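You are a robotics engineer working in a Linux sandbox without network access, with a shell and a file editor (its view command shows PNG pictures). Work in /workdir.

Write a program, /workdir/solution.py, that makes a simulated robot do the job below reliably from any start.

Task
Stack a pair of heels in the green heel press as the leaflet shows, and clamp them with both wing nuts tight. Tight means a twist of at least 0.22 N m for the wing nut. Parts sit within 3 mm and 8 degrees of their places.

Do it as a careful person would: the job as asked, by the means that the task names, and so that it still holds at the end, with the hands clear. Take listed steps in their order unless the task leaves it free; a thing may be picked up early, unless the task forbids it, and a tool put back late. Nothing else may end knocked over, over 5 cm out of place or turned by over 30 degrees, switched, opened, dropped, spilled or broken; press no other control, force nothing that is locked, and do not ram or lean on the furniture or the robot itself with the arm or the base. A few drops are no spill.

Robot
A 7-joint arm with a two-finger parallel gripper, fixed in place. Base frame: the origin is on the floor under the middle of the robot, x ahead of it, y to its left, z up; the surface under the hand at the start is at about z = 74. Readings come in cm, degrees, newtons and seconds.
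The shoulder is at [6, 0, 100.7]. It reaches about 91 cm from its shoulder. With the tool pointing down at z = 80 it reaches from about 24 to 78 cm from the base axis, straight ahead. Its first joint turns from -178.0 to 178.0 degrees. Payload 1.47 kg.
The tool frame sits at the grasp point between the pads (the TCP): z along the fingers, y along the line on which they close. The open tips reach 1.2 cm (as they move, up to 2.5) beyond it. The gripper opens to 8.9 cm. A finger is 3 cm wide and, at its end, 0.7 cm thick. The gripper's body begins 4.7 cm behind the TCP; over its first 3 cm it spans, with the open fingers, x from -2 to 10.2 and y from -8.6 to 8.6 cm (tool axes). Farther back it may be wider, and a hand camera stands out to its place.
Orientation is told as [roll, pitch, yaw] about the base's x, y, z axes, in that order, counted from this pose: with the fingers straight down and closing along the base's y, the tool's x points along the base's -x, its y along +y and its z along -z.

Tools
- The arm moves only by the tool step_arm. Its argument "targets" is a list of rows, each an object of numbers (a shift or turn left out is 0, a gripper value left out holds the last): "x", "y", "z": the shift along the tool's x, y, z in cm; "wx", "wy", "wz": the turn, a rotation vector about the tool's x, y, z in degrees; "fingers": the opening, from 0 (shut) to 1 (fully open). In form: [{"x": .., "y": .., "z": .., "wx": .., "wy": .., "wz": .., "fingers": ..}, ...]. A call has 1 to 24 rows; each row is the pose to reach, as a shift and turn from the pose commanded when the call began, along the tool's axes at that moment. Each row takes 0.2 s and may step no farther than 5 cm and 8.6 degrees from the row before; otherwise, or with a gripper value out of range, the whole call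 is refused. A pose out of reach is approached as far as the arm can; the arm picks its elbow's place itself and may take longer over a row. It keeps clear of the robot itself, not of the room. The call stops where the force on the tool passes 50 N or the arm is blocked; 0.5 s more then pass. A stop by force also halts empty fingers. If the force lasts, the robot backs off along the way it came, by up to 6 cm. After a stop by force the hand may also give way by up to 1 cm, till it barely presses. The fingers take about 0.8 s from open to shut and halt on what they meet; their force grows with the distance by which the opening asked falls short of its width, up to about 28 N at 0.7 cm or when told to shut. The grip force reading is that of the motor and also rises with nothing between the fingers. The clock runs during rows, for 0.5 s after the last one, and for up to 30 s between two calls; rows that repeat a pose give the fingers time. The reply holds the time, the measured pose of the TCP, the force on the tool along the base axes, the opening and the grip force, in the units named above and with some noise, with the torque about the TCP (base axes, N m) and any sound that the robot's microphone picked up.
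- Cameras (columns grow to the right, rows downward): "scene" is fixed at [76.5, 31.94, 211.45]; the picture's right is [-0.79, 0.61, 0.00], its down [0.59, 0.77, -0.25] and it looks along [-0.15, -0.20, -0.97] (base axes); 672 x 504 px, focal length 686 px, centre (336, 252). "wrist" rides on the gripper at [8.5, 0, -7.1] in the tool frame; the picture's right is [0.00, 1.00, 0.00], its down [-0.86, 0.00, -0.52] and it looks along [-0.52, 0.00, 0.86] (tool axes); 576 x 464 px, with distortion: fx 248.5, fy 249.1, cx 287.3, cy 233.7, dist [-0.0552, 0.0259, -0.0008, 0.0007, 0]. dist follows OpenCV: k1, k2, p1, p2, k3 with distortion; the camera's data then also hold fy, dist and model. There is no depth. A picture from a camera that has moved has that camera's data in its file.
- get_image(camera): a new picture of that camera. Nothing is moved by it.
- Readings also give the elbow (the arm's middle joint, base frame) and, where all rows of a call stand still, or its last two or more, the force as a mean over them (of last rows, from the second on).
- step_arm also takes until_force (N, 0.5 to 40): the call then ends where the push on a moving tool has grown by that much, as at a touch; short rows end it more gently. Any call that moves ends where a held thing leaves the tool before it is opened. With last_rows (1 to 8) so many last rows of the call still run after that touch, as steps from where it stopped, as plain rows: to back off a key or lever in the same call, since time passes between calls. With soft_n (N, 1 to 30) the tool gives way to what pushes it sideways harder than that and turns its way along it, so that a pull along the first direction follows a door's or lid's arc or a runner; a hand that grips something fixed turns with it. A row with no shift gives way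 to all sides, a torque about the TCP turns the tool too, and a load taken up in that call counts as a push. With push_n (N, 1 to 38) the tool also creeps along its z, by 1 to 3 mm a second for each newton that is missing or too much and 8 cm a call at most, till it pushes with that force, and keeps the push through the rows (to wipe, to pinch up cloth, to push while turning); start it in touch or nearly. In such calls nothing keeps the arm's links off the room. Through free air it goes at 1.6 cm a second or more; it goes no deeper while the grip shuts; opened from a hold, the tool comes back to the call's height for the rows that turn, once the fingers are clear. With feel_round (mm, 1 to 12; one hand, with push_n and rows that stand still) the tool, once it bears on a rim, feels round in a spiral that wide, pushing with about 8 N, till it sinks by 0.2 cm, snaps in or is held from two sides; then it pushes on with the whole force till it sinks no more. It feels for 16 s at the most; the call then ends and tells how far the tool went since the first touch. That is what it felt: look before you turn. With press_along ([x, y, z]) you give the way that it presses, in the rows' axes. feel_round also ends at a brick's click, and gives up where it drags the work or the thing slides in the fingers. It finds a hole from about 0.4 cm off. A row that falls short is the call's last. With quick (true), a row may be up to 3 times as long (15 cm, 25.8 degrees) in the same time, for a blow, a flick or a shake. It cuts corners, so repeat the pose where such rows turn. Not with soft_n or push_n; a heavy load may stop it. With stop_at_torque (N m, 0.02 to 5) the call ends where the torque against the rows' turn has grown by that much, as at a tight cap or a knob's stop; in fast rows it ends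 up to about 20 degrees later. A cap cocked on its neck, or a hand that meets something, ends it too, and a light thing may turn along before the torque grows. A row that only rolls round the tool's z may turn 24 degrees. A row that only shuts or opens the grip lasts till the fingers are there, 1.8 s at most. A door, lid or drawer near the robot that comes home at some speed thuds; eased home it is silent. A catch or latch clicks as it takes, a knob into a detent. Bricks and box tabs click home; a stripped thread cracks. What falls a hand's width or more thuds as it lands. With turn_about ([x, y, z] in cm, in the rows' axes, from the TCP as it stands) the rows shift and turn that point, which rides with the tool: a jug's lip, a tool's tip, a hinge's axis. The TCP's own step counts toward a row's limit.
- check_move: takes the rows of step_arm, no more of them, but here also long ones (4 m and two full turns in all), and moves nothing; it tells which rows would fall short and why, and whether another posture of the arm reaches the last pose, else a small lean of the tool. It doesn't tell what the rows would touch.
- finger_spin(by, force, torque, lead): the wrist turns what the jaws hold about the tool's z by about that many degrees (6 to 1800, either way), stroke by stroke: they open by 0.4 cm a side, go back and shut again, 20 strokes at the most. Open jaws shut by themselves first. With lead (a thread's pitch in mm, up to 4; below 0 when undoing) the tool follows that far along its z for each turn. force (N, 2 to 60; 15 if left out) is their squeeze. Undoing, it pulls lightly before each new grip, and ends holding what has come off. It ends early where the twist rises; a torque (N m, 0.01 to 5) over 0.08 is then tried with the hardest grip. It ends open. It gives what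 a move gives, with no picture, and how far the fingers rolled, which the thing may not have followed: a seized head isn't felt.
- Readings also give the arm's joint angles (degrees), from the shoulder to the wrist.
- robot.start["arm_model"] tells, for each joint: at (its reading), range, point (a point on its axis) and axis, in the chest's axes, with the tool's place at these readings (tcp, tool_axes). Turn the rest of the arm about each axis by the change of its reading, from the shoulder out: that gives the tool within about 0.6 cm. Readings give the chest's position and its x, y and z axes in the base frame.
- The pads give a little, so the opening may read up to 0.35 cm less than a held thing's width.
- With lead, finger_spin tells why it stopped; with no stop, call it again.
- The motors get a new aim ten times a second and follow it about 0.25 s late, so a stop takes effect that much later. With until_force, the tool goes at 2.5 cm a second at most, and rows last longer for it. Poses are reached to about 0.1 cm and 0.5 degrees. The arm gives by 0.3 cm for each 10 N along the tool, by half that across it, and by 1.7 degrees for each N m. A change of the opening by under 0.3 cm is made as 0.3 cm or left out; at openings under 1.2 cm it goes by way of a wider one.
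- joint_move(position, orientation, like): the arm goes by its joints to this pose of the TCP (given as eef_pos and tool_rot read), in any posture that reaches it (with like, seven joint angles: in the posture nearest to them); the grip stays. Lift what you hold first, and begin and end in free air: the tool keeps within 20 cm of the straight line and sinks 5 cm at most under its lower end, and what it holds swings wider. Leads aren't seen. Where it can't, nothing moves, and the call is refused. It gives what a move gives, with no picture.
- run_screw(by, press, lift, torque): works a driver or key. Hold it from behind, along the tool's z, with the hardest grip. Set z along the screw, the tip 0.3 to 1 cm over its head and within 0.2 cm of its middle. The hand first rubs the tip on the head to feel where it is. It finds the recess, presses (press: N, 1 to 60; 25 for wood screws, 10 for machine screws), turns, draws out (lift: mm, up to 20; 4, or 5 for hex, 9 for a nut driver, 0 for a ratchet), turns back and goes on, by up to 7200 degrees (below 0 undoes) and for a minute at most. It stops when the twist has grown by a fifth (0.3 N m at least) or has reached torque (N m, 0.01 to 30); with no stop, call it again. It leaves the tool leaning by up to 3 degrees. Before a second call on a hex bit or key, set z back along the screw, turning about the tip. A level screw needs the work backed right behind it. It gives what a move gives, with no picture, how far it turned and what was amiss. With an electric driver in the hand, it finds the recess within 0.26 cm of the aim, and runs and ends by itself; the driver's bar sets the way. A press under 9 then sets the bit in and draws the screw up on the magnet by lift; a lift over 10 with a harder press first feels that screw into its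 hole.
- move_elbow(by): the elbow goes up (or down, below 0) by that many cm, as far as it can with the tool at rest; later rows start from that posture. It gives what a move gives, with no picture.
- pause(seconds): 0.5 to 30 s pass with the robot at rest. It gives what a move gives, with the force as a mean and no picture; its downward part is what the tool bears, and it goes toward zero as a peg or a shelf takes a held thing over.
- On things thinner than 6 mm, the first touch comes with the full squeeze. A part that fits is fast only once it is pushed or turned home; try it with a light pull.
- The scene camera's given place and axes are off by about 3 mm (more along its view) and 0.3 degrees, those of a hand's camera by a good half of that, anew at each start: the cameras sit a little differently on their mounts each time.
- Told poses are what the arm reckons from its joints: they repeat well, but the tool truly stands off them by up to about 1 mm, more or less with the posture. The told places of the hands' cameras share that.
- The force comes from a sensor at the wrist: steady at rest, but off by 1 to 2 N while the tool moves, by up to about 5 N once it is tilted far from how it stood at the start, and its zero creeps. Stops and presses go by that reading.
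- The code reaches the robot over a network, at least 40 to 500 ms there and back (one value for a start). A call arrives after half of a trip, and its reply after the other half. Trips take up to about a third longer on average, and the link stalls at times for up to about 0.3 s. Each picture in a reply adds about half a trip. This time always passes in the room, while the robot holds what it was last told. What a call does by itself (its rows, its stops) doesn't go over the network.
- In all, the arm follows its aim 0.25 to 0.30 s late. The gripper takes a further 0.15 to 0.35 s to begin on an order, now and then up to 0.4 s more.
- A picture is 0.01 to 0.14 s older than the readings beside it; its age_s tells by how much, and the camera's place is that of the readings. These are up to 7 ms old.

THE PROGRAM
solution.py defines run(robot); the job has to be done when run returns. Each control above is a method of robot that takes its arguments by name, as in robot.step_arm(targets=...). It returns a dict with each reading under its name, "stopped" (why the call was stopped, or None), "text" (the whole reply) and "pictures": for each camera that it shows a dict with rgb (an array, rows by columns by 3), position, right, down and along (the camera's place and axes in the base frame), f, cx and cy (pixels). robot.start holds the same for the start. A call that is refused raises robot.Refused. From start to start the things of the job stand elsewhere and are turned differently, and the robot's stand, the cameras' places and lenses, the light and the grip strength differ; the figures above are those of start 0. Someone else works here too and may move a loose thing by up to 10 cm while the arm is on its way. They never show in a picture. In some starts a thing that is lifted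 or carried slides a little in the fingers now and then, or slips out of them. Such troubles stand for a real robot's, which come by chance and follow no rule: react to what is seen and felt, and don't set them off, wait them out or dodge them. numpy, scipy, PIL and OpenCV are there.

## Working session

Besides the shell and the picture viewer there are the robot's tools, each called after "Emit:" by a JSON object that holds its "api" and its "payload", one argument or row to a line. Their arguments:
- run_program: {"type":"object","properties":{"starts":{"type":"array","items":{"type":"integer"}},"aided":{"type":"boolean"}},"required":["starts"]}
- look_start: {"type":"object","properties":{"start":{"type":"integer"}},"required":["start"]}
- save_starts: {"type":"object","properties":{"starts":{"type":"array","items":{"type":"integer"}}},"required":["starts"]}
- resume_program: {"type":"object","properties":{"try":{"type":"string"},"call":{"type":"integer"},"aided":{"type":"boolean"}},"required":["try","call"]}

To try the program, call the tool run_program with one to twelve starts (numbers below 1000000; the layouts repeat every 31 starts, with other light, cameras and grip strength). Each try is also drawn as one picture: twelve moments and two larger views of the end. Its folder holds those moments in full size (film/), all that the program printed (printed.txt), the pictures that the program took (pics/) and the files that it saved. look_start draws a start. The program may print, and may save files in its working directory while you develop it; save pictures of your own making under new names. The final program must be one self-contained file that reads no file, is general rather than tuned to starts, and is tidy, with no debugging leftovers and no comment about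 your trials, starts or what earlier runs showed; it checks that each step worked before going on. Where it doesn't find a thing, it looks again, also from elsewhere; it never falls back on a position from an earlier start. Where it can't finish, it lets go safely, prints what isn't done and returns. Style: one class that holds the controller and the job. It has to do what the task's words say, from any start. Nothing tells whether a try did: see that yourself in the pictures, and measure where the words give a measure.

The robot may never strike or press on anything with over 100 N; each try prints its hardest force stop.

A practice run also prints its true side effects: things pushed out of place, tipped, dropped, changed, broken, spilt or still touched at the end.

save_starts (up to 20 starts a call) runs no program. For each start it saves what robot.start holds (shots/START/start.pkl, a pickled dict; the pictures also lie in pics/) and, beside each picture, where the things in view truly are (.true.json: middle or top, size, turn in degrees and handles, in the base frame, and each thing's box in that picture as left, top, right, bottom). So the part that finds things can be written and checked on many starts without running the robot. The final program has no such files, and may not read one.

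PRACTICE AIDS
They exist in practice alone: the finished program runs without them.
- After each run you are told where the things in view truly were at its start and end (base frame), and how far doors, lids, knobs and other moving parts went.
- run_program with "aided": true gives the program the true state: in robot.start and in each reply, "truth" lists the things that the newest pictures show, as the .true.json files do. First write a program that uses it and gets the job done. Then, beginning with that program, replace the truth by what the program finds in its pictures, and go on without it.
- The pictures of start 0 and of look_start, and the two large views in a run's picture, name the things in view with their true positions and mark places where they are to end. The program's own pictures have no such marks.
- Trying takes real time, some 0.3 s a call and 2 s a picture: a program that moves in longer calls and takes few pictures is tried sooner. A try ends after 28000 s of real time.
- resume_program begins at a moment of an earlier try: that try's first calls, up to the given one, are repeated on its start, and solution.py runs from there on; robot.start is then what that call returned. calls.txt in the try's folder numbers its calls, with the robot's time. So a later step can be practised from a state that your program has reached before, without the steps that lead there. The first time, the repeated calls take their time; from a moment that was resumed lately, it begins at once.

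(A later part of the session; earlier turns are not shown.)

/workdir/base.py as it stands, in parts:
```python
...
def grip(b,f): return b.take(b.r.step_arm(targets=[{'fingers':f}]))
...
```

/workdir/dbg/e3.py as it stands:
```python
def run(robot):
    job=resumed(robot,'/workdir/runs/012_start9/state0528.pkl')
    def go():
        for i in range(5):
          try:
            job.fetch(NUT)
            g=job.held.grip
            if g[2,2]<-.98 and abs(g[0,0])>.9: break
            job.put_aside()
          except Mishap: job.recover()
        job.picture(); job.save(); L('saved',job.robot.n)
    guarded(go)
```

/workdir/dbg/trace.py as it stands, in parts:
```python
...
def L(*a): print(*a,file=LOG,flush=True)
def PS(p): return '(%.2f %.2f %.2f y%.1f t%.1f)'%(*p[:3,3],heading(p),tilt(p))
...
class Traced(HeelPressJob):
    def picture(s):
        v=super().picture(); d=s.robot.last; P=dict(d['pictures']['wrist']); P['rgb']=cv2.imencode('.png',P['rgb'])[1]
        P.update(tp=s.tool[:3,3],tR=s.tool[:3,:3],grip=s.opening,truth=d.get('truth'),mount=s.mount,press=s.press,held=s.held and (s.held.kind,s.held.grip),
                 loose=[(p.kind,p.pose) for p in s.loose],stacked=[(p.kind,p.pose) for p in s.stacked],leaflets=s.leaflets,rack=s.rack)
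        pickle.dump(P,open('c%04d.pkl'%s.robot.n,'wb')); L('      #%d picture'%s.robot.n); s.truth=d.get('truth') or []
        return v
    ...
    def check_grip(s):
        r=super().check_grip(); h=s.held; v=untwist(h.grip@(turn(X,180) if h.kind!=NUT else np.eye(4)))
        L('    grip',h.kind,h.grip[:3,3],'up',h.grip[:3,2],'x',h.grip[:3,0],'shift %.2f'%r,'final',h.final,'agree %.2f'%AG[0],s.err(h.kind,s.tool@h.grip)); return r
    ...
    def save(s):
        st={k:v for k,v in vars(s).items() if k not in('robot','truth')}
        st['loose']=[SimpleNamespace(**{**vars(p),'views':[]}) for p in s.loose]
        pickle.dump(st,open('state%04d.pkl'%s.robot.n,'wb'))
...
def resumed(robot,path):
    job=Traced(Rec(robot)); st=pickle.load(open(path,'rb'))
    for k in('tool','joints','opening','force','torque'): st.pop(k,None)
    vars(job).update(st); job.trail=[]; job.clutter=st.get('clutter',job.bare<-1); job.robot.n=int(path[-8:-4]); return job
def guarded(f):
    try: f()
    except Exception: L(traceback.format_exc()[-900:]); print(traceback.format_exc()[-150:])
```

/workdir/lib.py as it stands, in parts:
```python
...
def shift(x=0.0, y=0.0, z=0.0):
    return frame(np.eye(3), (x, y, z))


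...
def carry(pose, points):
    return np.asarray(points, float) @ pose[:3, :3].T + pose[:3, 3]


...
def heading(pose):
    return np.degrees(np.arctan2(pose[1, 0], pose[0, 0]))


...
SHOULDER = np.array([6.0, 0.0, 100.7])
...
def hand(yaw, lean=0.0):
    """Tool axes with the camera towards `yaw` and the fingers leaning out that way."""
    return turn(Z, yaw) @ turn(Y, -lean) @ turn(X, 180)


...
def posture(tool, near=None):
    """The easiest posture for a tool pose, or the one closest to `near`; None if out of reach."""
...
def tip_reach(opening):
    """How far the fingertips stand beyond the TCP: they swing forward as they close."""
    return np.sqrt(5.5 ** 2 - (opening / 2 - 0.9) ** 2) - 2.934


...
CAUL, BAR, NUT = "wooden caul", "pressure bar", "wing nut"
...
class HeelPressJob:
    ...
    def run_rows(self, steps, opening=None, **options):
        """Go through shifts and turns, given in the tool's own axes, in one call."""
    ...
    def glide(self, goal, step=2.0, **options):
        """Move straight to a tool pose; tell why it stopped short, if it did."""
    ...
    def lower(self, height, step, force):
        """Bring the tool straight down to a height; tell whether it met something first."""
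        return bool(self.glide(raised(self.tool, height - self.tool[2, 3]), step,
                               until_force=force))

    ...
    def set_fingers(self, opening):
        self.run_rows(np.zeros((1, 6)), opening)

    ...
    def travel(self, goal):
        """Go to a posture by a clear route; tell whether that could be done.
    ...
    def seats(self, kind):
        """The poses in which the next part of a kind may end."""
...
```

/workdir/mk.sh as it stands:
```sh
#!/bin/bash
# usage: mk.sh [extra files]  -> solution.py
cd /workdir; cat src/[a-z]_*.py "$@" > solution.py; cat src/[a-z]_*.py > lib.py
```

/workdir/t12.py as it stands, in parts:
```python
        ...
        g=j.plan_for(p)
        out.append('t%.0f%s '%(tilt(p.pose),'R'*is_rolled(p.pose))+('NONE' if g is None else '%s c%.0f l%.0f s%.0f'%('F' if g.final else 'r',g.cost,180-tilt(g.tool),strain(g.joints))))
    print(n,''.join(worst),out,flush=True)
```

View /workdir/start0/pics/000_scene.png

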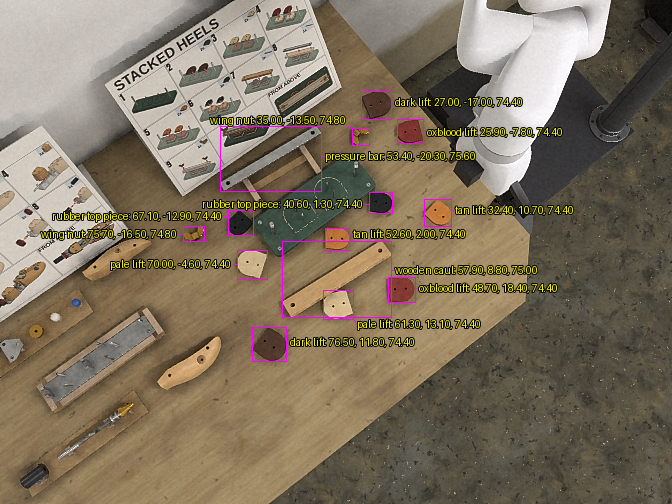

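```bash
cd /workdir && sed -i "s/'R'\*is_rolled(p.pose)/'R'*bool(is_rolled(p.pose))/" t12.py && ./mk.sh dbg/trace.py dbg/e3.py && (timeout 500 python t12.py 0 > v/o0.txt 2>&1 & timeout 500 python t12.py 1 > v/o1.txt 2>&1; wait; sort -n v/o0.txt v/o1.txt | head -40)
```

```text
                                    ~~~~^^^^^^^^
                                    ~~~~^^^^^^^^
              ~~~~~~~^^^^^^^^^^^^^^^^^^^^^^^^^^^^^^^^^^^^
              ~~~~~~~^^^^^^^^^^^^^^^^^^^^^^^^^^^^^^^^^^^^
    P=load(f); return make_view(P,None,frame(P['tR'],P['tp']),P['grip'])
    P=load(f); return make_view(P,None,frame(P['tR'],P['tp']),P['grip'])
    V=views(n); Q,m,Ls=load(f'v/cal{n}.pkl')
    V=views(n); Q,m,Ls=load(f'v/cal{n}.pkl')
    def load(f): return pickle.load(open(f,'rb'))
    def load(f): return pickle.load(open(f,'rb'))
    j=offline(n); out=[]
    j=offline(n); out=[]
    return {t:oldview(f'runs/{run:03d}_start{n}/{t}.pkl') for t in 'p0 p1 p2 p3 p4 s0 s1 s2 s3'.split()}
    return {t:oldview(f'runs/{run:03d}_start{n}/{t}.pkl') for t in 'p0 p1 p2 p3 p4 s0 s1 s2 s3'.split()}
  File "/workdir/dv.py", line 34, in views
  File "/workdir/dv.py", line 34, in views
  File "/workdir/dv.py", line 6, in load
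  File "/workdir/dv.py", line 6, in load
  File "/workdir/dv.py", line 8, in oldview
  File "/workdir/dv.py", line 8, in oldview
  File "/workdir/t12.py", line 15, in <module>
  File "/workdir/t12.py", line 15, in <module>
  File "/workdir/t12.py", line 7, in offline
  File "/workdir/t12.py", line 7, in offline
0 FFrFFrFFFrFF ['t90 F c24 l0 s28', 't90R r c58 l0 s30']
FileNotFoundError: [Errno 2] No such file or directory: 'runs/009_start12/p0.pkl'
FileNotFoundError: [Errno 2] No such file or directory: 'runs/009_start13/p0.pkl'
Traceback (most recent call last):
Traceback (most recent call last):
1 FFrFFFFFFrFF ['t90 F c22 l0 s2', 't90 F c28 l0 s2']
2 FFFFFFFrFFFF ['t90 F c2 l63 s21', 't90 F c30 l55 s31']
3 rFrF-FFFFFFF ['t90 F c50 l63 s60', 't90 F c45 l45 s34']
4 FrFFFFFFFFFr ['t90 r c89 l15 s5', 't90 F c13 l45 s25']
5 FFFFFFrrrFFr ['t90 F c36 l0 s2', 't90 NONE']
6 FFrFFFFrFFFr ['t90 F c5 l55 s28', 't0 F c1 l0 s12']
7 FFFFrFFFFFFr ['t90 r c91 l30 s74', 't90 F c22 l55 s44']
8 FFFFFr-FFFF ['t90 F c36 l55 s49', 't90 F c33 l63 s30']
9 FrFFFrrFFFFF ['t90 NONE', 't90 r c59 l15 s2']
10 FFFrFrFFrFF ['t90 r c63 l15 s36', 't90 NONE']
11 FrFFFFFFFFF ['t90R r c77 l30 s29', 't90 r c72 l0 s2']
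```

Emit:
{"api": "resume_program", "payload": {
  "try": "012_start9",
  "call": 528
}}

```text
start 9: the program ran to its end; ended at 917 s after 61 calls; force stops 0; side effects: hp nut0 is still touched; picture: runs/019_start9/film.png
truly, at the start (base frame, cm): dark lift middle [69.3, 3.5, 74.4], turned -120.0 degrees; dark lift middle [29.3, -2.2, 74.4], turned 169.0 degrees; pale lift middle [37.3, 19.0, 74.4], turned 39.0 degrees; pale lift middle [67.9, 15.9, 74.4], turned -147.0 degrees; oxblood lift middle [33.8, -14.3, 74.4], turned -22.0 degrees; oxblood lift middle [84.6, -5.0, 74.4], turned -9.0 degrees; tan lift middle [41.4, 9.6, 74.4], turned -174.0 degrees; tan lift middle [31.6, 7.6, 74.4], turned -10.0 degrees; rubber top piece middle [72.7, -9.3, 74.4], turned 40.0 degrees; rubber top piece middle [53.9, 19.5, 74.4], turned -68.0 degrees; wooden caul middle [52.0, -11.2, 75.8], turned 180.0 degrees; pressure bar middle [52.0, -17.3, 75.6], turned 180.0 degrees; wing nut middle [76.0, -15.1, 74.8], turned -1.0 degrees; wing nut middle [25.8, -21.8, 74.8], turned -80.0 degrees; leaflet middle [52.0, -29.6, 87.3], turned 180.0 degrees; bar rest middle [52.0, -14.0, 74.6], turned 180.0 degrees
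truly, at the end (base frame, cm): dark lift middle [48.1, -2.0, 76.0], turned 180.0 degrees; dark lift middle [56.0, -1.9, 76.0], turned 180.0 degrees; pale lift middle [56.0, -1.8, 76.8], turned 180.0 degrees; pale lift middle [48.1, -1.9, 76.8], turned -180.0 degrees; oxblood lift middle [56.0, -1.7, 77.6], turned 180.0 degrees; oxblood lift middle [48.1, -1.7, 77.6], turned -180.0 degrees; tan lift middle [56.0, -1.5, 78.4], turned 180.0 degrees; tan lift middle [48.1, -1.5, 78.4], turned -180.0 degrees; rubber top piece middle [48.0, -1.4, 79.2], turned -179.0 degrees; rubber top piece middle [56.0, -1.5, 79.2], turned 180.0 degrees; wooden caul middle [52.1, -1.6, 80.2], turned -180.0 degrees; pressure bar middle [52.1, -1.5, 81.2], turned 180.0 degrees; wing nut middle [50.4, 15.1, 79.7], turned -90.0 degrees; wing nut middle [25.8, -21.8, 74.8], turned -80.0 degrees; bar rest middle [52.0, -14.0, 74.6], turned 180.0 degrees; right toe half middle [90.9, 10.8, 76.2], turned 180.0 degrees
```

```bash
cd /workdir && grep -vE "#[0-9]+ (pict)" runs/019_start9/log.txt | cut -c1-230 | head -90; ls runs/019_start9; ls runs
```

```text
FETCH wing nut at call 528 cpu 1
      #529 join   t814 [71.83, -5.25, 83.18] [-0.1, 0.3, 43.7] F[-0.7, -0.1, -0.7] T[0.01, -0.1, 0.0] w5.96  q [ -5  46   0  73   0  62 132] dq 0
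      #531 join   t816 [70.79, -6.33, 83.87] [0.1, 0.0, 44.0] F[-0.5, -0.1, -1.0] T[0.0, -0.07, 0.0] w5.92  q [ -8  43   4  76  -3  61 132] dq 0
      #532 step (4, {'x': -0.05, 'z': 4.56, 'wx': 0.1, 'wz': 0.08, 'fingers': 0.3})  t817 [70.89, -6.24, 79.21] [0.1, 0.0, 44.1] F[-0.5, -0.1, -0.6] T[0.0, -0.07, 0.01] w2.72 
      #533 step (22, {'x': 0.09, 'z': 2.4, 'wx': 0.1, 'wz': 0.18}) {'until_force': 4} t822 [70.85, -6.3, 77.18] [0.1, 0.0, 43.6] F[-0.7, -0.7, -0.1] T[0.09, -0.06, 0.01] w2.75 stopped in row 22: the force on the tool changed by as
      #534 step (6, {'z': -7.0})  t824 [70.82, -6.34, 84.25] [0.1, -0.1, 43.6] F[-0.2, -0.1, -0.9] T[0.0, -0.03, 0.01] w2.72 
      #535 join   t825 [71.8, -5.38, 83.13] [0.1, 0.0, 44.0] F[-0.4, -0.1, -0.6] T[0.01, -0.06, 0.0] w2.72  q [ -6  46   2  73  -2  62 132] dq 1
  grasp wing nut (73.27 -4.33 75.33 y-45.8 t121.0) tool y-136 lean 0 span 4.4 open 5.9 cost 54 final False 
      #537 step (3, {'x': -0.95, 'y': -0.27, 'z': 3.14, 'wx': 0.1, 'wz': -0.22, 'fingers': 0.66})  t827 [72.67, -4.83, 79.88] [0.1, 0.0, 44.0] F[-0.6, -0.3, -0.6] T[0.03, -0.09, 0.01] w5.92 
      #538 step (1, {'fingers': 0.66})  t828 [72.66, -4.84, 79.92] [0.1, -0.1, 44.0] F[-0.9, -0.5, -0.5] T[0.07, -0.13, 0.0] w5.92 
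      #539 step (9, {'x': 0.05, 'y': -0.06, 'z': 3.13, 'wx': 0.1, 'wy': 0.1, 'wz': -0.22}) {'until_force': 4} t831 [72.67, -4.97, 76.87] [-0.3, 0.3, 44.5] F[-0.6, -0.1, -0.4] T[-0.01, -0.09, 0.02] w5.92 
      #540 step (12, {'z': 1.23}) {'until_force': 4} t833 [72.73, -4.99, 76.16] [-0.2, 0.3, 44.5] F[-1.0, -0.5, 0.6] T[0.09, -0.05, 0.03] w5.96 stopped in row 11: the force on the tool changed by as much as was ask
      #541 step (2, {'y': 0.1, 'z': -0.34, 'wx': -0.2, 'wy': -0.3, 'wz': 0.28})  t834 [72.6, -4.9, 76.45] [0.2, 0.0, 44.0] F[-0.2, -0.4, -0.8] T[0.04, -0.03, 0.0] w5.92 
      #542 step (1, {'fingers': 0.0})  t836 [72.61, -4.9, 76.44] [0.2, 0.0, 44.1] F[-0.4, -0.5, -0.7] T[0.05, -0.05, 0.0] w4.36 
      #543 step (4, {'z': -4.5})  t838 [72.59, -4.87, 80.95] [0.2, 0.0, 44.0] F[-0.4, 0.0, -0.9] T[-0.02, -0.06, 0.0] w4.36 
    grip wing nut [-0.83 -0.09  1.05] up [ 0.86 -0.01  0.5 ] x [-0.01 -1.   -0.  ] shift 0.19 final False agree 0.84 
      #545 join   t840 [72.65, -4.86, 85.09] [0.1, 0.0, 44.0] F[-0.3, -0.1, -0.8] T[0.01, -0.04, 0.0] w4.36  q [ -5  47   1  68  -1  65 132] dq 0
      #546 join   t847 [52.66, 15.16, 84.45] [-0.1, -0.9, -0.8] F[-0.4, 0.0, -0.8] T[-0.02, -0.06, 0.01] w4.36  q [   6   13   12  123   -4   44 -158] dq 3
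      #547 join   t848 [52.67, 15.09, 80.48] [-0.1, -0.9, -0.9] F[-0.7, -0.3, -0.9] T[0.03, -0.09, 0.02] w4.36  q [  12   18    6  124   -4   38 -158] dq 0
  set down (53.49 15.00 75.33 y-90.0 t121.0)
      #548 step (8, {'x': 0.07, 'z': 3.28, 'wx': -0.27, 'wy': 0.1, 'wz': -0.16}) {'until_force': 4} t850 [52.62, 15.11, 77.18] [0.4, -0.8, -0.9] F[-0.4, 0.1, -0.4] T[-0.04, -0.06, 0.0] w4.36 
      #549 step (16, {'x': 0.02, 'z': 1.68}) {'until_force': 4} t852 [52.63, 15.14, 76.46] [0.4, -0.8, -0.9] F[-0.4, -0.2, -0.1] T[0.02, -0.02, 0.01] w4.36 stopped in row 9: the force on the tool changed by as much as was aske
      #550 step (1, {'fingers': 0.67})  t854 [52.63, 15.14, 76.46] [0.4, -0.8, -0.9] F[-0.6, 0.0, -0.1] T[-0.01, -0.08, 0.0] w5.96 
      #551 step (6, {'x': -0.1, 'y': 0.05, 'z': -7.0})  t856 [52.59, 15.14, 83.46] [0.5, -0.8, -0.9] F[-0.6, -0.1, -0.5] T[0.0, -0.07, 0.0] w5.96 
FETCH wing nut at call 552 cpu 4
      #553 join   t858 [51.78, 15.4, 83.02] [-0.1, -0.3, -30.0] F[-0.2, -0.3, -0.7] T[0.03, -0.02, 0.01] w5.96  q [  20   14   -1  124    0   42 -131] dq 2
      #555 join   t861 [51.73, 15.45, 91.05] [0.0, -0.3, -29.8] F[-0.8, 0.0, -0.1] T[-0.01, -0.11, 0.0] w5.96  q [  26    6   -7  120    1   54 -132] dq 1
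      #556 join   t863 [52.9, 20.16, 80.17] [21.3, 12.1, -106.7] F[-0.6, -0.4, -0.7] T[0.02, -0.14, 0.01] w5.96  q [ 53  18 -26 140  13   1 -54] dq 2
      #557 join   t866 [50.58, 14.98, 87.61] [-0.1, 63.0, 179.9] F[-0.6, -0.5, -0.4] T[-0.07, -0.15, 0.05] w5.96  q [ 81  28 -45 160  30 -52  19] dq 2
      #558 join   t867 [50.65, 15.07, 83.57] [0.0, 63.1, 179.9] F[0.0, -0.3, -0.1] T[-0.07, -0.08, 0.03] w5.96  q [ 79  40 -42 158  26 -56  31] dq 2
  grasp wing nut (53.50 15.11 75.33 y-90.5 t121.0) tool y-0 lean 63 span 4.4 open 5.9 cost 18 final True 
      #560 step (3, {'x': -3.15, 'y': -0.07, 'z': 1.56, 'wx': -0.35, 'wy': -0.1, 'wz': 0.18, 'fingers': 0.66})  t869 [50.59, 15.03, 80.0] [0.1, 63.0, 179.6] F[-0.4, 0.0, -0.3] T[-0.08, -0.13, 0.0] w5.96 
      #561 step (1, {'fingers': 0.66})  t870 [50.59, 15.03, 80.02] [0.0, 62.9, 179.6] F[-0.4, 0.1, -0.4] T[-0.1, -0.14, -0.02] w5.96 
      #562 step (9, {'x': -2.81, 'y': -0.11, 'z': 1.47, 'wx': -0.08, 'wy': 0.1, 'wz': 0.04}) {'until_force': 4} t872 [50.56, 15.16, 76.85] [0.1, 63.0, 179.6] F[-0.5, -0.3, -0.2] T[-0.07, -0.13, 0.03] w5.96 
      #563 step (10, {'x': -0.89, 'z': 0.45}) {'until_force': 4} t874 [50.58, 15.18, 76.37] [-0.1, 63.0, 179.5] F[-0.8, -0.3, 0.6] T[-0.03, -0.15, 0.05] w5.96 stopped in row 8: the force on the tool changed by as much as was aske
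      #564 step (2, {'x': 0.2, 'y': 0.04, 'z': -0.06, 'wx': -0.1})  t876 [50.65, 15.17, 76.57] [0.1, 63.0, 179.6] F[-0.4, -0.1, -0.2] T[-0.09, -0.1, 0.01] w5.96 
      #565 step (1, {'fingers': 0.0})  t878 [50.65, 15.19, 76.57] [0.1, 62.9, 179.6] F[-0.4, 0.0, -0.4] T[-0.1, -0.13, -0.01] w4.36 
      #566 step (4, {'x': 4.01, 'z': -2.05})  t879 [50.64, 15.13, 81.04] [0.1, 62.9, 179.6] F[-0.5, 0.1, -0.5] T[-0.09, -0.12, -0.03] w4.36 
    grip wing nut [0.17 0.04 3.15] up [-0.83 -0.01 -0.56] x [-0.01  1.   -0.  ] shift 0.08 final True agree 0.85 
      #568 join   t882 [50.63, 15.2, 89.02] [0.2, 63.1, 179.6] F[-0.4, 0.1, -1.1] T[-0.09, -0.18, -0.02] w4.36  q [ 73  21 -35 158  37 -52   8] dq 2
      #569 join   t884 [58.41, 30.55, 81.48] [-10.1, 5.5, 179.3] F[-0.4, 0.0, -1.0] T[0.02, -0.08, -0.03] w4.36  q [ 41  31 -13 104  21  37  14] dq 1
      #570 join   t887 [51.91, 14.99, 102.92] [-0.6, -40.2, -179.4] F[-0.8, 0.0, -1.6] T[0.0, 0.06, -0.01] w4.36  q [ 10  42   5  49   8 128  18] dq 1
      #571 join   t889 [51.9, 15.01, 80.88] [-0.6, -40.1, -179.4] F[-0.6, -0.1, -1.0] T[0.01, 0.0, 0.0] w4.36  q [11 46  4 77  6 95 12] dq 1
  set down (50.00 15.00 74.00 y-90.0 t0.0)
      #572 step (8, {'x': 2.09, 'z': 2.51, 'wx': -0.12, 'wy': -0.11, 'wz': 0.03}) {'until_force': 4} t891 [51.85, 15.04, 77.66] [-0.6, -40.1, -179.3] F[-0.4, 0.1, -0.9] T[0.0, 0.02, 0.01] w4.36 
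      #573 step (16, {'x': 1.13, 'z': 1.34}) {'until_force': 4} t894 [51.89, 15.08, 76.8] [-0.3, -40.2, -179.6] F[-0.7, 0.1, -0.2] T[-0.04, 0.02, 0.01] w4.36 stopped in row 11: the force on the tool changed by as much as was ask
      #574 step (1, {'fingers': 0.67})  t895 [51.89, 15.08, 76.8] [-0.3, -40.2, -179.6] F[-0.7, 0.0, -0.8] T[0.0, 0.02, 0.0] w5.96 
      #575 step (6, {'x': -4.52, 'y': -0.03, 'z': -5.35})  t897 [51.91, 15.07, 83.85] [-0.3, -40.1, -179.6] F[0.0, 0.2, -0.3] T[-0.02, 0.04, 0.02] w5.96 
FETCH wing nut at call 576 cpu 7
      #577 join   t900 [50.69, 14.53, 83.44] [0.1, 0.3, 150.2] F[0.2, 0.5, -0.8] T[-0.09, 0.02, 0.01] w5.96  q [ 21  11  -3 127   0  42  48] dq 2
      #579 join   t904 [50.41, 15.1, 83.85] [0.0, 0.0, -89.8] F[-0.4, 0.1, -0.9] T[-0.03, -0.06, 0.01] w5.96  q [ 18  10   0 127   0  42 -71] dq 3
  grasp wing nut (50.36 15.04 74.00 y90.0 t0.0) tool y90 lean 0 span 1.6 open 3.1 cost -10 final True 
      #581 step (3, {'x': -0.06, 'y': -0.05, 'z': 3.49, 'wz': 0.15, 'fingers': 0.35})  t906 [50.3, 14.96, 80.41] [0.0, 0.0, -89.9] F[-0.6, -0.2, -0.9] T[0.01, -0.08, 0.01] w3.08 
      #582 step (1, {'fingers': 0.35})  t907 [50.33, 14.97, 80.41] [0.0, 0.0, -89.9] F[-0.7, 0.1, -0.8] T[-0.03, -0.1, 0.02] w3.08 
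      #583 step (10, {'x': 0.07, 'y': 0.03, 'z': 3.25, 'wz': 0.05}) {'until_force': 4} t910 [50.36, 15.13, 77.15] [0.0, 0.0, -89.9] F[-0.6, 0.2, -0.4] T[-0.04, -0.08, 0.01] w3.08 
      #584 step (11, {'z': 1.12}) {'until_force': 4} t912 [50.31, 15.1, 76.5] [0.0, 0.0, -89.9] F[-0.8, -0.1, -0.6] T[0.01, -0.09, 0.01] w3.08 stopped in row 8: the force on the tool changed by as much as was aske
      #585 step (2, {'x': -0.06, 'y': 0.05, 'z': -0.33, 'wz': 0.05})  t913 [50.44, 15.0, 76.82] [0.1, 0.0, -89.9] F[-0.3, 0.3, -0.7] T[-0.06, -0.02, 0.01] w3.08 
      #586 step (1, {'fingers': 0.0})  t914 [50.43, 15.0, 76.8] [0.0, 0.0, -89.9] F[-0.1, 0.3, -0.9] T[-0.06, -0.01, 0.01] w1.67 
      #587 step (5, {'z': -4.5})  t916 [50.37, 14.98, 81.33] [0.0, 0.0, -89.9] F[-0.9, -0.1, -1.2] T[0.0, -0.12, 0.0] w1.67 
    grip wing nut [0.08 0.03 2.74] up [-0.01  0.   -1.  ] x [ 1.   -0.01 -0.01] shift 0.16 final True agree 0.81 
saved 589
c0530.pkl
c0536.pkl
c0544.pkl
c0552.pkl
c0554.pkl
c0559.pkl
c0567.pkl
c0576.pkl
c0578.pkl
c0580.pkl
c0588.pkl
c0589.pkl
calls.txt
film
film.png
log.txt
pics
printed.txt
solution.py
state0528.pkl
state0552.pkl
state0576.pkl
state0589.pkl
002_start1
004_start4
005_start4
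006_start4
007_start4
008_start4
009_start0
009_start1
009_start10
009_start11
009_start2
009_start3
009_start4
009_start5
009_start6
009_start7
009_start8
009_start9
010_start9
011_start9
012_start9
013_start9
014_start9
015_start9
016_start9
017_start9
018_start9
019_start9
```

```bash
cd /workdir && cat > dbg/e5.py <<'EOF'
def run(robot):
    job=resumed(robot,'/workdir/runs/019_start9/state0589.pkl')
    def T(): L('   TEXT',job.robot.last['text'][:600].replace('\n',' | '))
    def go():
        stud=job.seats(NUT)[0]
        outward=np.degrees(np.arctan2(*(stud[:2,3]-SHOULDER[:2])[::-1]))
        joints=posture(shift(*stud[:3,3])@shift(z=5)@hand(outward)); joints[6]=-100
        L('stud',PS(stud)); job.travel(joints)
        def at(h,g=None):
            t=hand(heading(job.tool)); t[:3,3]=stud[:3,3]+(0,0,h)-carry(t,job.held.grip[:3,3]); return t
        job.glide(at(0.8)); job.check_grip(); job.glide(at(0.4))
        job.lower(at(-0.6)[2,3],0.08,3); L('base h',(job.tool@job.held.grip)[2,3]-stud[2,3])
        job.run_rows(np.zeros((3,6)),push_n=6,feel_round=3); T(); L('base h',(job.tool@job.held.grip)[:3,3]-stud[:3,3])
        job.picture()
        job.run_rows(np.zeros((3,6)))
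        job.run_rows([[0,0,0,0,0,8*i] for i in range(1,25)],push_n=6); T(); L('base h',(job.tool@job.held.grip)[:3,3]-stud[:3,3])
        job.run_rows(np.zeros((3,6)))
        job.run_rows([[0,0,-.08*i,0,0,0] for i in range(1,11)],until_force=9); T();L('base h',(job.tool@job.held.grip)[:3,3]-stud[:3,3])
        job.run_rows(np.zeros((3,6)))
        job.picture(); job.save(); L('saved',job.robot.n)
    guarded(go)
EOF
./mk.sh dbg/trace.py dbg/e5.py
```

```text
(no output)
```

Emit:
{"api": "resume_program", "payload": {
  "try": "019_start9",
  "call": 589
}}

```text
start 9: the program ran to its end; ended at 945 s after 14 calls; force stops 0; side effects: hp nut0 is still touched; picture: runs/020_start9/film.png
truly, at the start (base frame, cm): dark lift middle [69.3, 3.5, 74.4], turned -120.0 degrees; dark lift middle [29.3, -2.2, 74.4], turned 169.0 degrees; pale lift middle [37.3, 19.0, 74.4], turned 39.0 degrees; pale lift middle [67.9, 15.9, 74.4], turned -147.0 degrees; oxblood lift middle [33.8, -14.3, 74.4], turned -22.0 degrees; oxblood lift middle [84.6, -5.0, 74.4], turned -9.0 degrees; tan lift middle [41.4, 9.6, 74.4], turned -174.0 degrees; tan lift middle [31.6, 7.6, 74.4], turned -10.0 degrees; rubber top piece middle [72.7, -9.3, 74.4], turned 40.0 degrees; rubber top piece middle [53.9, 19.5, 74.4], turned -68.0 degrees; wooden caul middle [52.0, -11.2, 75.8], turned 180.0 degrees; pressure bar middle [52.0, -17.3, 75.6], turned 180.0 degrees; wing nut middle [76.0, -15.1, 74.8], turned -1.0 degrees; wing nut middle [25.8, -21.8, 74.8], turned -80.0 degrees; leaflet middle [52.0, -29.6, 87.3], turned 180.0 degrees; bar rest middle [52.0, -14.0, 74.6], turned 180.0 degrees
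truly, at the end (base frame, cm): dark lift middle [48.1, -2.0, 76.0], turned 180.0 degrees; dark lift middle [56.0, -1.9, 76.0], turned 180.0 degrees; pale lift middle [56.0, -1.8, 76.8], turned 180.0 degrees; pale lift middle [48.1, -1.9, 76.8], turned -180.0 degrees; oxblood lift middle [56.0, -1.7, 77.6], turned 180.0 degrees; oxblood lift middle [48.1, -1.7, 77.6], turned -180.0 degrees; tan lift middle [56.0, -1.5, 78.4], turned 180.0 degrees; tan lift middle [48.1, -1.5, 78.4], turned -180.0 degrees; rubber top piece middle [48.0, -1.4, 79.2], turned -179.0 degrees; rubber top piece middle [56.0, -1.5, 79.2], turned 180.0 degrees; wooden caul middle [52.1, -1.6, 80.2], turned -180.0 degrees; pressure bar middle [52.1, -1.5, 81.2], turned 180.0 degrees; wing nut middle [62.5, -1.5, 83.4], turned 88.0 degrees; bar rest middle [52.0, -14.0, 74.6], turned 180.0 degrees; leaflet middle [52.0, -29.6, 87.3], turned 180.0 degrees; right toe half middle [90.9, 10.8, 76.2], turned 180.0 degrees
```

```bash
cd /workdir && grep -vE "#[0-9]+ (pict)" runs/020_start9/log.txt | cut -c1-700 | head -50
```

```text
stud (62.61 -1.57 82.76 y179.8 t0.0)
      #590 join   t918 [62.57, -1.61, 91.7] [-0.1, -0.2, -81.5] F[-1.0, 0.1, -1.6] T[-0.04, -0.14, 0.0] w1.67  q [ -5  21   4  98  -2  61 -99] dq 1
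      #591 join   t919 [62.64, -1.57, 87.76] [0.0, -0.2, -81.6] F[-0.4, 0.2, -1.5] T[-0.03, -0.06, 0.01] w1.67  q [  -2   23    1  101   -1   55 -100] dq 1
      #592 step (2, {'x': -0.07, 'y': -0.06, 'z': 1.46, 'wy': 0.2})  t920 [62.54, -1.64, 86.32] [0.0, 0.3, -81.6] F[-0.5, 0.1, -1.2] T[-0.02, -0.07, 0.0] w1.67 
    grip wing nut [0.14 0.03 2.66] up [-0.02  0.01 -1.  ] x [ 1.   -0.01 -0.02] shift 0.12 final True agree 0.82 
      #594 step (2, {'x': -0.08, 'y': 0.05, 'z': 0.5, 'wy': -0.3})  t922 [62.6, -1.73, 85.76] [0.0, -0.2, -81.6] F[-0.6, 0.0, -1.0] T[-0.02, -0.08, 0.01] w1.67 
      #595 step (13, {'z': 0.94}) {'until_force': 3} t924 [62.6, -1.74, 85.48] [0.0, -0.2, -81.6] F[-0.8, -0.1, 0.0] T[-0.01, -0.09, 0.0] w1.67 stopped in row 8: the force on the tool changed by as much as was aske
base h 0.060496544865557667
      #596 step (3, {}) {'push_n': 6, 'feel_round': 3} t932 [62.56, -1.52, 85.08] [-0.7, -0.4, -81.8] F[-0.1, -0.7, -0.8] T[0.0, -0.11, 0.01] w1.67 stopped in row 3: it sank and bears again, or is held from two sides; 
   TEXT time: 931.7 | eef_pos: [62.56, -1.52, 85.08] | tool_rot: [-0.7, -0.4, -81.8] | wrist_force: [-0.1, -0.7, -0.8] | mean force: [-1.42, -1.21, 4.63] | wrist_torque: [0.0, -0.11, 0.01] | grip_width: 1.67 | finger_force: 27.9 | joint angles: [-2.2, 25.8, 1.0, 102.2, -1.2, 52.6, -98.8] | elbow: [23.52, -0.6, 124.8] | joints allow a turn about the tool's z of: [310.0, -110.0] | the tool went since the first touch: [-0.08, 0.21, -0.39] | chest position: [0.01, -0.01, 100.69] | chest axes: [[1.0, 0.0, 0.0], [0.0, 1.0, 0.0], [0.0, 0.0, 1.0]] | stopped in row 3: it sank and bears again, or is held from two sides; the commanded pose
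base h [-0.07  0.16 -0.34]
      #598 step (3, {})  t933 [62.56, -1.52, 85.08] [-0.6, -0.4, -81.8] F[-0.4, -0.6, -0.8] T[0.04, -0.05, 0.01] w1.67 
      #599 step (24, {'wz': 192.0}) {'push_n': 6} t939 [62.57, -1.45, 84.97] [0.5, 0.6, 86.3] F[-4.0, 1.6, 5.0] T[0.05, 0.0, 0.04] w1.67 
   TEXT time: 938.8 | eef_pos: [62.57, -1.45, 84.97] | tool_rot: [0.5, 0.6, 86.3] | wrist_force: [-4.0, 1.6, 5.0] | wrist_torque: [0.05, 0.0, 0.04] | grip_width: 1.67 | finger_force: 28.3 | joint angles: [24.4, 29.2, -29.8, 101.9, 16.7, 54.0, 81.5] | elbow: [23.69, 5.2, 124.1] | joints allow a turn about the tool's z of: [120.0, -300.0] | chest position: [-0.01, -0.01, 100.69] | chest axes: [[1.0, 0.0, 0.0002], [0.0, 1.0, 0.0], [-0.0002, 0.0, 1.0]]
base h [-0.1  -0.04 -0.45]
      #600 step (3, {})  t940 [62.57, -1.45, 84.97] [0.5, 0.6, 86.2] F[-3.6, 1.4, 4.7] T[0.04, 0.03, 0.04] w1.67 
      #601 step (10, {'z': -0.8}) {'until_force': 9} t943 [62.57, -1.45, 84.98] [0.5, 0.6, 86.2] F[-0.5, 1.2, -1.1] T[0.04, -0.08, 0.03] w1.67 stopped in row 10: the force on the tool changed by as much as was ask
   TEXT time: 943.1 | eef_pos: [62.57, -1.45, 84.98] | tool_rot: [0.5, 0.6, 86.2] | wrist_force: [-0.5, 1.2, -1.1] | wrist_torque: [0.04, -0.08, 0.03] | grip_width: 1.67 | finger_force: 27.9 | joint angles: [24.5, 29.1, -29.8, 102.0, 16.6, 53.9, 81.6] | elbow: [23.69, 5.2, 124.1] | joints allow a turn about the tool's z of: [120.0, -300.0] | chest position: [0.01, -0.01, 100.69] | chest axes: [[1.0, 0.0, 0.0], [0.0, 1.0, 0.0], [0.0, 0.0, 1.0]] | stopped in row 10: the force on the tool changed by as much as was asked; the commanded pose now lies on the row's line, as far along as the tool got
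base h [-0.1  -0.04 -0.44]
      #602 step (3, {})  t944 [62.57, -1.45, 84.98] [0.5, 0.6, 86.2] F[-1.1, 2.5, -0.7] T[0.04, -0.09, 0.01] w1.67 
saved 603
```

```bash
cd /workdir && cat > dbg/e6.py <<'EOF'
def run(robot):
    job=resumed(robot,'/workdir/runs/020_start9/state0603.pkl')
    def T(): L('   TEXT',job.robot.last['text'][:900].replace('\n',' | '))
    def go():
        stud=job.seats(NUT)[0]
        job.held=None; job.set_fingers(5.8)
        z=stud[2,3]-1.1+0.45+tip_reach(1.6)
        yaw=heading(job.tool)
        def at(y): return shift(*stud[:2,3],z)@hand(y)
        job.glide(at(yaw))
        for i in range(16):
            job.run_rows([[0,0,0,0,0,-22.5*k] for k in range(1,9)],5.8)
            job.glide(at(yaw+180))
            job.set_fingers(0)
            s=job.run_rows([[0,0,0,0,0,12*k] for k in range(1,16)],stop_at_torque=0.1)
            L('stroke',i,job.joints)
            if s: T(); break
            job.set_fingers(5.8)
        job.picture(); job.save(); L('saved',job.robot.n)
    guarded(go)
EOF
./mk.sh dbg/trace.py dbg/e6.py
```

```text
(no output)
```

Emit:
{"api": "resume_program", "payload": {
  "try": "020_start9",
  "call": 603
}}

```text
start 9: the program ran to its end; ended at 1123 s after 82 calls; force stops 0; side effects: hp nut0 is still touched; picture: runs/021_start9/film.png
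truly, at the start (base frame, cm): dark lift middle [69.3, 3.5, 74.4], turned -120.0 degrees; dark lift middle [29.3, -2.2, 74.4], turned 169.0 degrees; pale lift middle [37.3, 19.0, 74.4], turned 39.0 degrees; pale lift middle [67.9, 15.9, 74.4], turned -147.0 degrees; oxblood lift middle [33.8, -14.3, 74.4], turned -22.0 degrees; oxblood lift middle [84.6, -5.0, 74.4], turned -9.0 degrees; tan lift middle [41.4, 9.6, 74.4], turned -174.0 degrees; tan lift middle [31.6, 7.6, 74.4], turned -10.0 degrees; rubber top piece middle [72.7, -9.3, 74.4], turned 40.0 degrees; rubber top piece middle [53.9, 19.5, 74.4], turned -68.0 degrees; wooden caul middle [52.0, -11.2, 75.8], turned 180.0 degrees; pressure bar middle [52.0, -17.3, 75.6], turned 180.0 degrees; wing nut middle [76.0, -15.1, 74.8], turned -1.0 degrees; wing nut middle [25.8, -21.8, 74.8], turned -80.0 degrees; leaflet middle [52.0, -29.6, 87.3], turned 180.0 degrees; bar rest middle [52.0, -14.0, 74.6], turned 180.0 degrees
truly, at the end (base frame, cm): dark lift middle [48.1, -2.0, 76.0], turned 180.0 degrees; dark lift middle [56.0, -1.9, 76.0], turned 180.0 degrees; pale lift middle [56.0, -1.8, 76.8], turned 180.0 degrees; pale lift middle [48.1, -1.9, 76.8], turned -180.0 degrees; oxblood lift middle [56.0, -1.7, 77.6], turned 180.0 degrees; oxblood lift middle [48.1, -1.7, 77.6], turned -180.0 degrees; tan lift middle [56.0, -1.5, 78.4], turned 180.0 degrees; tan lift middle [48.1, -1.5, 78.4], turned -180.0 degrees; rubber top piece middle [48.0, -1.4, 79.2], turned -179.0 degrees; rubber top piece middle [55.9, -1.4, 79.2], turned 180.0 degrees; wooden caul middle [52.0, -1.5, 80.6], turned -180.0 degrees; pressure bar middle [52.0, -1.4, 81.6], turned 180.0 degrees; wing nut middle [62.5, -1.5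, 82.4], turned 133.0 degrees; bar rest middle [52.0, -14.0, 74.6], turned 180.0 degrees; leaflet middle [52.0, -29.6, 87.3], turned 180.0 degrees; right toe half middle [90.9, 10.8, 76.2], turned 180.0 degrees
```

```bash
cd /workdir && grep -vE "#[0-9]+ (pict)" runs/021_start9/log.txt | cut -c1-900 | grep -E "stroke|180.0\}\) \{|TEXT|fingers.: 0.0\}|saved|Error" | head -60
```

```text
      #608 step (1, {'fingers': 0.0})  t953 [62.56, -1.56, 84.6] [-0.2, -0.1, -94.1] F[-3.3, 0.4, -0.2] T[-0.05, -0.05, 0.01] w1.67 
      #609 step (15, {'wz': 180.0}) {'stop_at_torque': 0.1} t957 [62.54, -1.47, 84.54] [0.0, -0.2, 85.8] F[-0.3, 2.2, -0.8] T[0.1, -0.07, 0.0] w1.67 
stroke 0 [ 23.   28.8 -28.2 102.8  16.8  52.6  81.6]
      #613 step (1, {'fingers': 0.0})  t963 [62.54, -1.64, 84.67] [-0.1, 0.1, -94.1] F[-2.0, 0.2, -0.5] T[-0.04, 0.0, 0.01] w1.67 
      #614 step (15, {'wz': 180.0}) {'stop_at_torque': 0.1} t967 [62.55, -1.41, 84.59] [0.2, -0.1, 85.9] F[-3.2, 1.8, -0.6] T[0.08, -0.09, 0.04] w1.67 
stroke 1 [ 23.6  29.  -28.9 102.5  17.2  53.1  81.4]
      #618 step (1, {'fingers': 0.0})  t974 [62.53, -1.57, 84.74] [-0.2, 0.1, -93.9] F[-3.3, 0.1, -0.2] T[-0.02, -0.07, 0.01] w1.67 
      #619 step (15, {'wz': 180.0}) {'stop_at_torque': 0.1} t978 [62.53, -1.46, 84.66] [0.1, -0.2, 86.2] F[-1.4, 2.7, -0.8] T[-0.04, -0.07, 0.04] w1.67 
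stroke 2 [ 22.9  28.7 -28.2 102.7  16.7  52.8  81.3]
      #623 step (1, {'fingers': 0.0})  t986 [62.54, -1.67, 84.66] [-0.6, 0.3, -94.1] F[-4.7, 0.4, 0.2] T[-0.03, 0.01, 0.0] w1.67 
      #624 step (15, {'wz': 180.0}) {'stop_at_torque': 0.1} t991 [62.56, -1.55, 84.63] [0.4, -0.2, 86.0] F[-3.9, 1.9, -0.5] T[0.12, -0.14, 0.04] w1.60 
stroke 3 [ 23.3  29.1 -28.8 102.3  17.3  53.3  81. ]
      #628 step (1, {'fingers': 0.0})  t997 [62.52, -1.55, 84.65] [-0.1, -0.2, -94.0] F[-2.3, 0.4, -0.9] T[-0.05, 0.02, 0.01] w1.60 
      #629 step (15, {'wz': 180.0}) {'stop_at_torque': 0.1} t1001 [62.53, -1.46, 84.6] [-0.1, -0.4, 85.9] F[-1.3, 3.6, -1.0] T[0.2, -0.14, 0.04] w1.60 
stroke 4 [ 22.6  28.5 -27.8 103.   16.7  52.5  81.5]
      #633 step (1, {'fingers': 0.0})  t1008 [62.54, -1.52, 84.71] [-0.1, -0.1, -93.6] F[-3.1, 0.0, -0.5] T[0.0, -0.09, -0.02] w1.60 
      #634 step (15, {'wz': 180.0}) {'stop_at_torque': 0.1} t1013 [62.54, -1.49, 84.64] [-0.1, -0.2, 86.3] F[-0.8, 3.0, -0.6] T[-0.02, -0.04, 0.04] w1.60 
stroke 5 [ 23.7  28.8 -29.1 102.9  17.4  52.7  80.7]
      #638 step (1, {'fingers': 0.0})  t1019 [62.53, -1.6, 84.65] [-0.3, 0.0, -94.1] F[-3.4, 0.4, 0.0] T[-0.06, 0.02, 0.01] w1.60 
      #639 step (15, {'wz': 180.0}) {'stop_at_torque': 0.1} t1023 [62.54, -1.42, 84.59] [0.1, -0.2, 85.8] F[-3.1, 2.9, -1.2] T[-0.14, -0.11, 0.04] w1.60 
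stroke 6 [ 22.8  28.8 -28.  102.6  16.8  52.9  81.6]
      #643 step (1, {'fingers': 0.0})  t1030 [62.54, -1.61, 84.63] [0.1, -0.1, -94.1] F[-1.4, 0.0, -0.5] T[0.0, -0.01, 0.01] w1.60 
      #644 step (15, {'wz': 180.0}) {'stop_at_torque': 0.1} t1034 [62.54, -1.41, 84.56] [0.1, -0.2, 85.8] F[-0.4, 3.0, -1.1] T[0.13, -0.11, 0.04] w1.60 
stroke 7 [ 22.1  28.6 -27.1 102.7  16.2  52.6  82. ]
      #648 step (1, {'fingers': 0.0})  t1041 [62.54, -1.57, 84.7] [-0.1, 0.0, -94.3] F[-2.9, 1.1, -0.3] T[-0.03, -0.01, 0.0] w1.60 
      #649 step (15, {'wz': 180.0}) {'stop_at_torque': 0.1} t1044 [62.53, -1.46, 84.65] [0.0, -0.4, 85.4] F[-1.2, 2.5, -1.0] T[-0.11, -0.1, -0.01] w1.60 
stroke 8 [ 22.8  28.6 -28.  102.8  16.9  52.7  81.8]
      #653 step (1, {'fingers': 0.0})  t1051 [62.55, -1.54, 84.66] [-0.2, 0.0, -93.8] F[-2.2, 0.3, -0.7] T[-0.05, -0.02, -0.01] w1.60 
      #654 step (15, {'wz': 180.0}) {'stop_at_torque': 0.1} t1055 [62.53, -1.46, 84.62] [0.1, -0.3, 86.1] F[-0.7, 1.8, -0.7] T[-0.06, -0.07, 0.02] w1.60 
stroke 9 [ 21.9  28.5 -27.  102.8  16.2  52.6  81.7]
      #658 step (1, {'fingers': 0.0})  t1062 [62.51, -1.61, 84.71] [0.0, 0.0, -94.0] F[-3.3, 0.3, -0.4] T[-0.06, -0.05, 0.01] w1.60 
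      #659 step (15, {'wz': 180.0}) {'stop_at_torque': 0.1} t1065 [62.56, -1.44, 84.63] [0.2, -0.3, 85.9] F[-3.9, 3.2, -1.0] T[0.06, -0.12, 0.03] w1.60 
stroke 10 [ 22.9  28.8 -28.2 102.6  17.   53.   81.3]
      #663 step (1, {'fingers': 0.0})  t1073 [62.54, -1.52, 84.61] [-0.2, 0.4, -94.3] F[-3.5, 0.4, -0.4] T[-0.06, -0.09, 0.01] w1.60 
      #664 step (15, {'wz': 180.0}) {'stop_at_torque': 0.1} t1078 [62.54, -1.54, 84.56] [0.0, -0.5, 85.7] F[-3.4, 0.0, -0.7] T[-0.06, -0.11, 0.03] w1.60 
stroke 11 [ 21.9  28.5 -27.1 102.9  16.5  52.5  81.8]
      #668 step (1, {'fingers': 0.0})  t1084 [62.52, -1.51, 84.65] [-0.2, 0.2, -93.7] F[-3.7, 0.7, -0.2] T[-0.11, -0.02, -0.01] w1.60 
      #669 step (15, {'wz': 180.0}) {'stop_at_torque': 0.1} t1090 [62.53, -1.5, 84.6] [0.2, -0.2, 86.3] F[-3.4, 0.2, -1.1] T[-0.04, -0.15, 0.04] w1.60 
stroke 12 [ 21.4  28.5 -26.4 102.6  15.8  52.7  81.8]
      #673 step (1, {'fingers': 0.0})  t1096 [62.54, -1.56, 84.59] [-0.2, 0.4, -94.1] F[-3.0, 0.7, -0.8] T[-0.1, -0.01, 0.02] w1.60 
      #674 step (15, {'wz': 180.0}) {'stop_at_torque': 0.1} t1100 [62.56, -1.47, 84.52] [0.0, -0.3, 85.8] F[-3.5, 1.3, -1.2] T[-0.08, -0.1, 0.02] w1.60 
stroke 13 [ 22.4  28.7 -27.5 102.8  16.6  52.5  81.7]
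      #678 step (1, {'fingers': 0.0})  t1106 [62.52, -1.59, 84.67] [-0.1, 0.0, -93.8] F[-0.6, 0.2, -1.1] T[-0.05, 0.0, 0.03] w1.60 
      #679 step (15, {'wz': 180.0}) {'stop_at_torque': 0.1} t1110 [62.53, -1.41, 84.6] [0.0, -0.4, 85.9] F[-0.9, 3.3, -1.0] T[-0.01, -0.01, 0.05] w1.60 
stroke 14 [ 21.5  28.3 -26.5 102.9  16.   52.4  82. ]
      #683 step (1, {'fingers': 0.0})  t1117 [62.55, -1.48, 84.58] [-0.1, 0.0, -94.1] F[-1.9, 0.2, -0.8] T[-0.03, -0.05, 0.01] w1.60 
      #684 step (15, {'wz': 180.0}) {'stop_at_torque': 0.1} t1122 [62.54, -1.5, 84.54] [-0.2, 0.0, 112.1] F[-1.3, 0.1, -1.0] T[-0.03, -0.02, -0.05] w1.60 stopped in row 14: the torque grew by the amount asked; the commanded 
stroke 15 [ 18.9  27.7 -23.4 103.2  13.6  51.7  57.3]
   TEXT time: 1122.4 | eef_pos: [62.54, -1.5, 84.54] | tool_rot: [-0.2, 0.0, 112.1] | wrist_force: [-1.3, 0.1, -1.0] | wrist_torque: [-0.03, -0.02, -0.05] | grip_width: 1.6 | finger_force: 27.9 | joint angles: [18.9, 27.7, -23.4, 103.2, 13.6, 51.7, 57.3] | elbow: [23.59, 3.79, 124.4] | joints allow a turn about the tool's z of: [140.0, -250.0] | chest position: [0.01, -0.01, 100.69] | chest axes: [[1.0, 0.0, 0.0], [0.0, 1.0, 0.0], [0.0, 0.0, 1.0]] | stopped in row 14: the torque grew by the amount asked; the commanded pose is now the measured one
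saved 685
```

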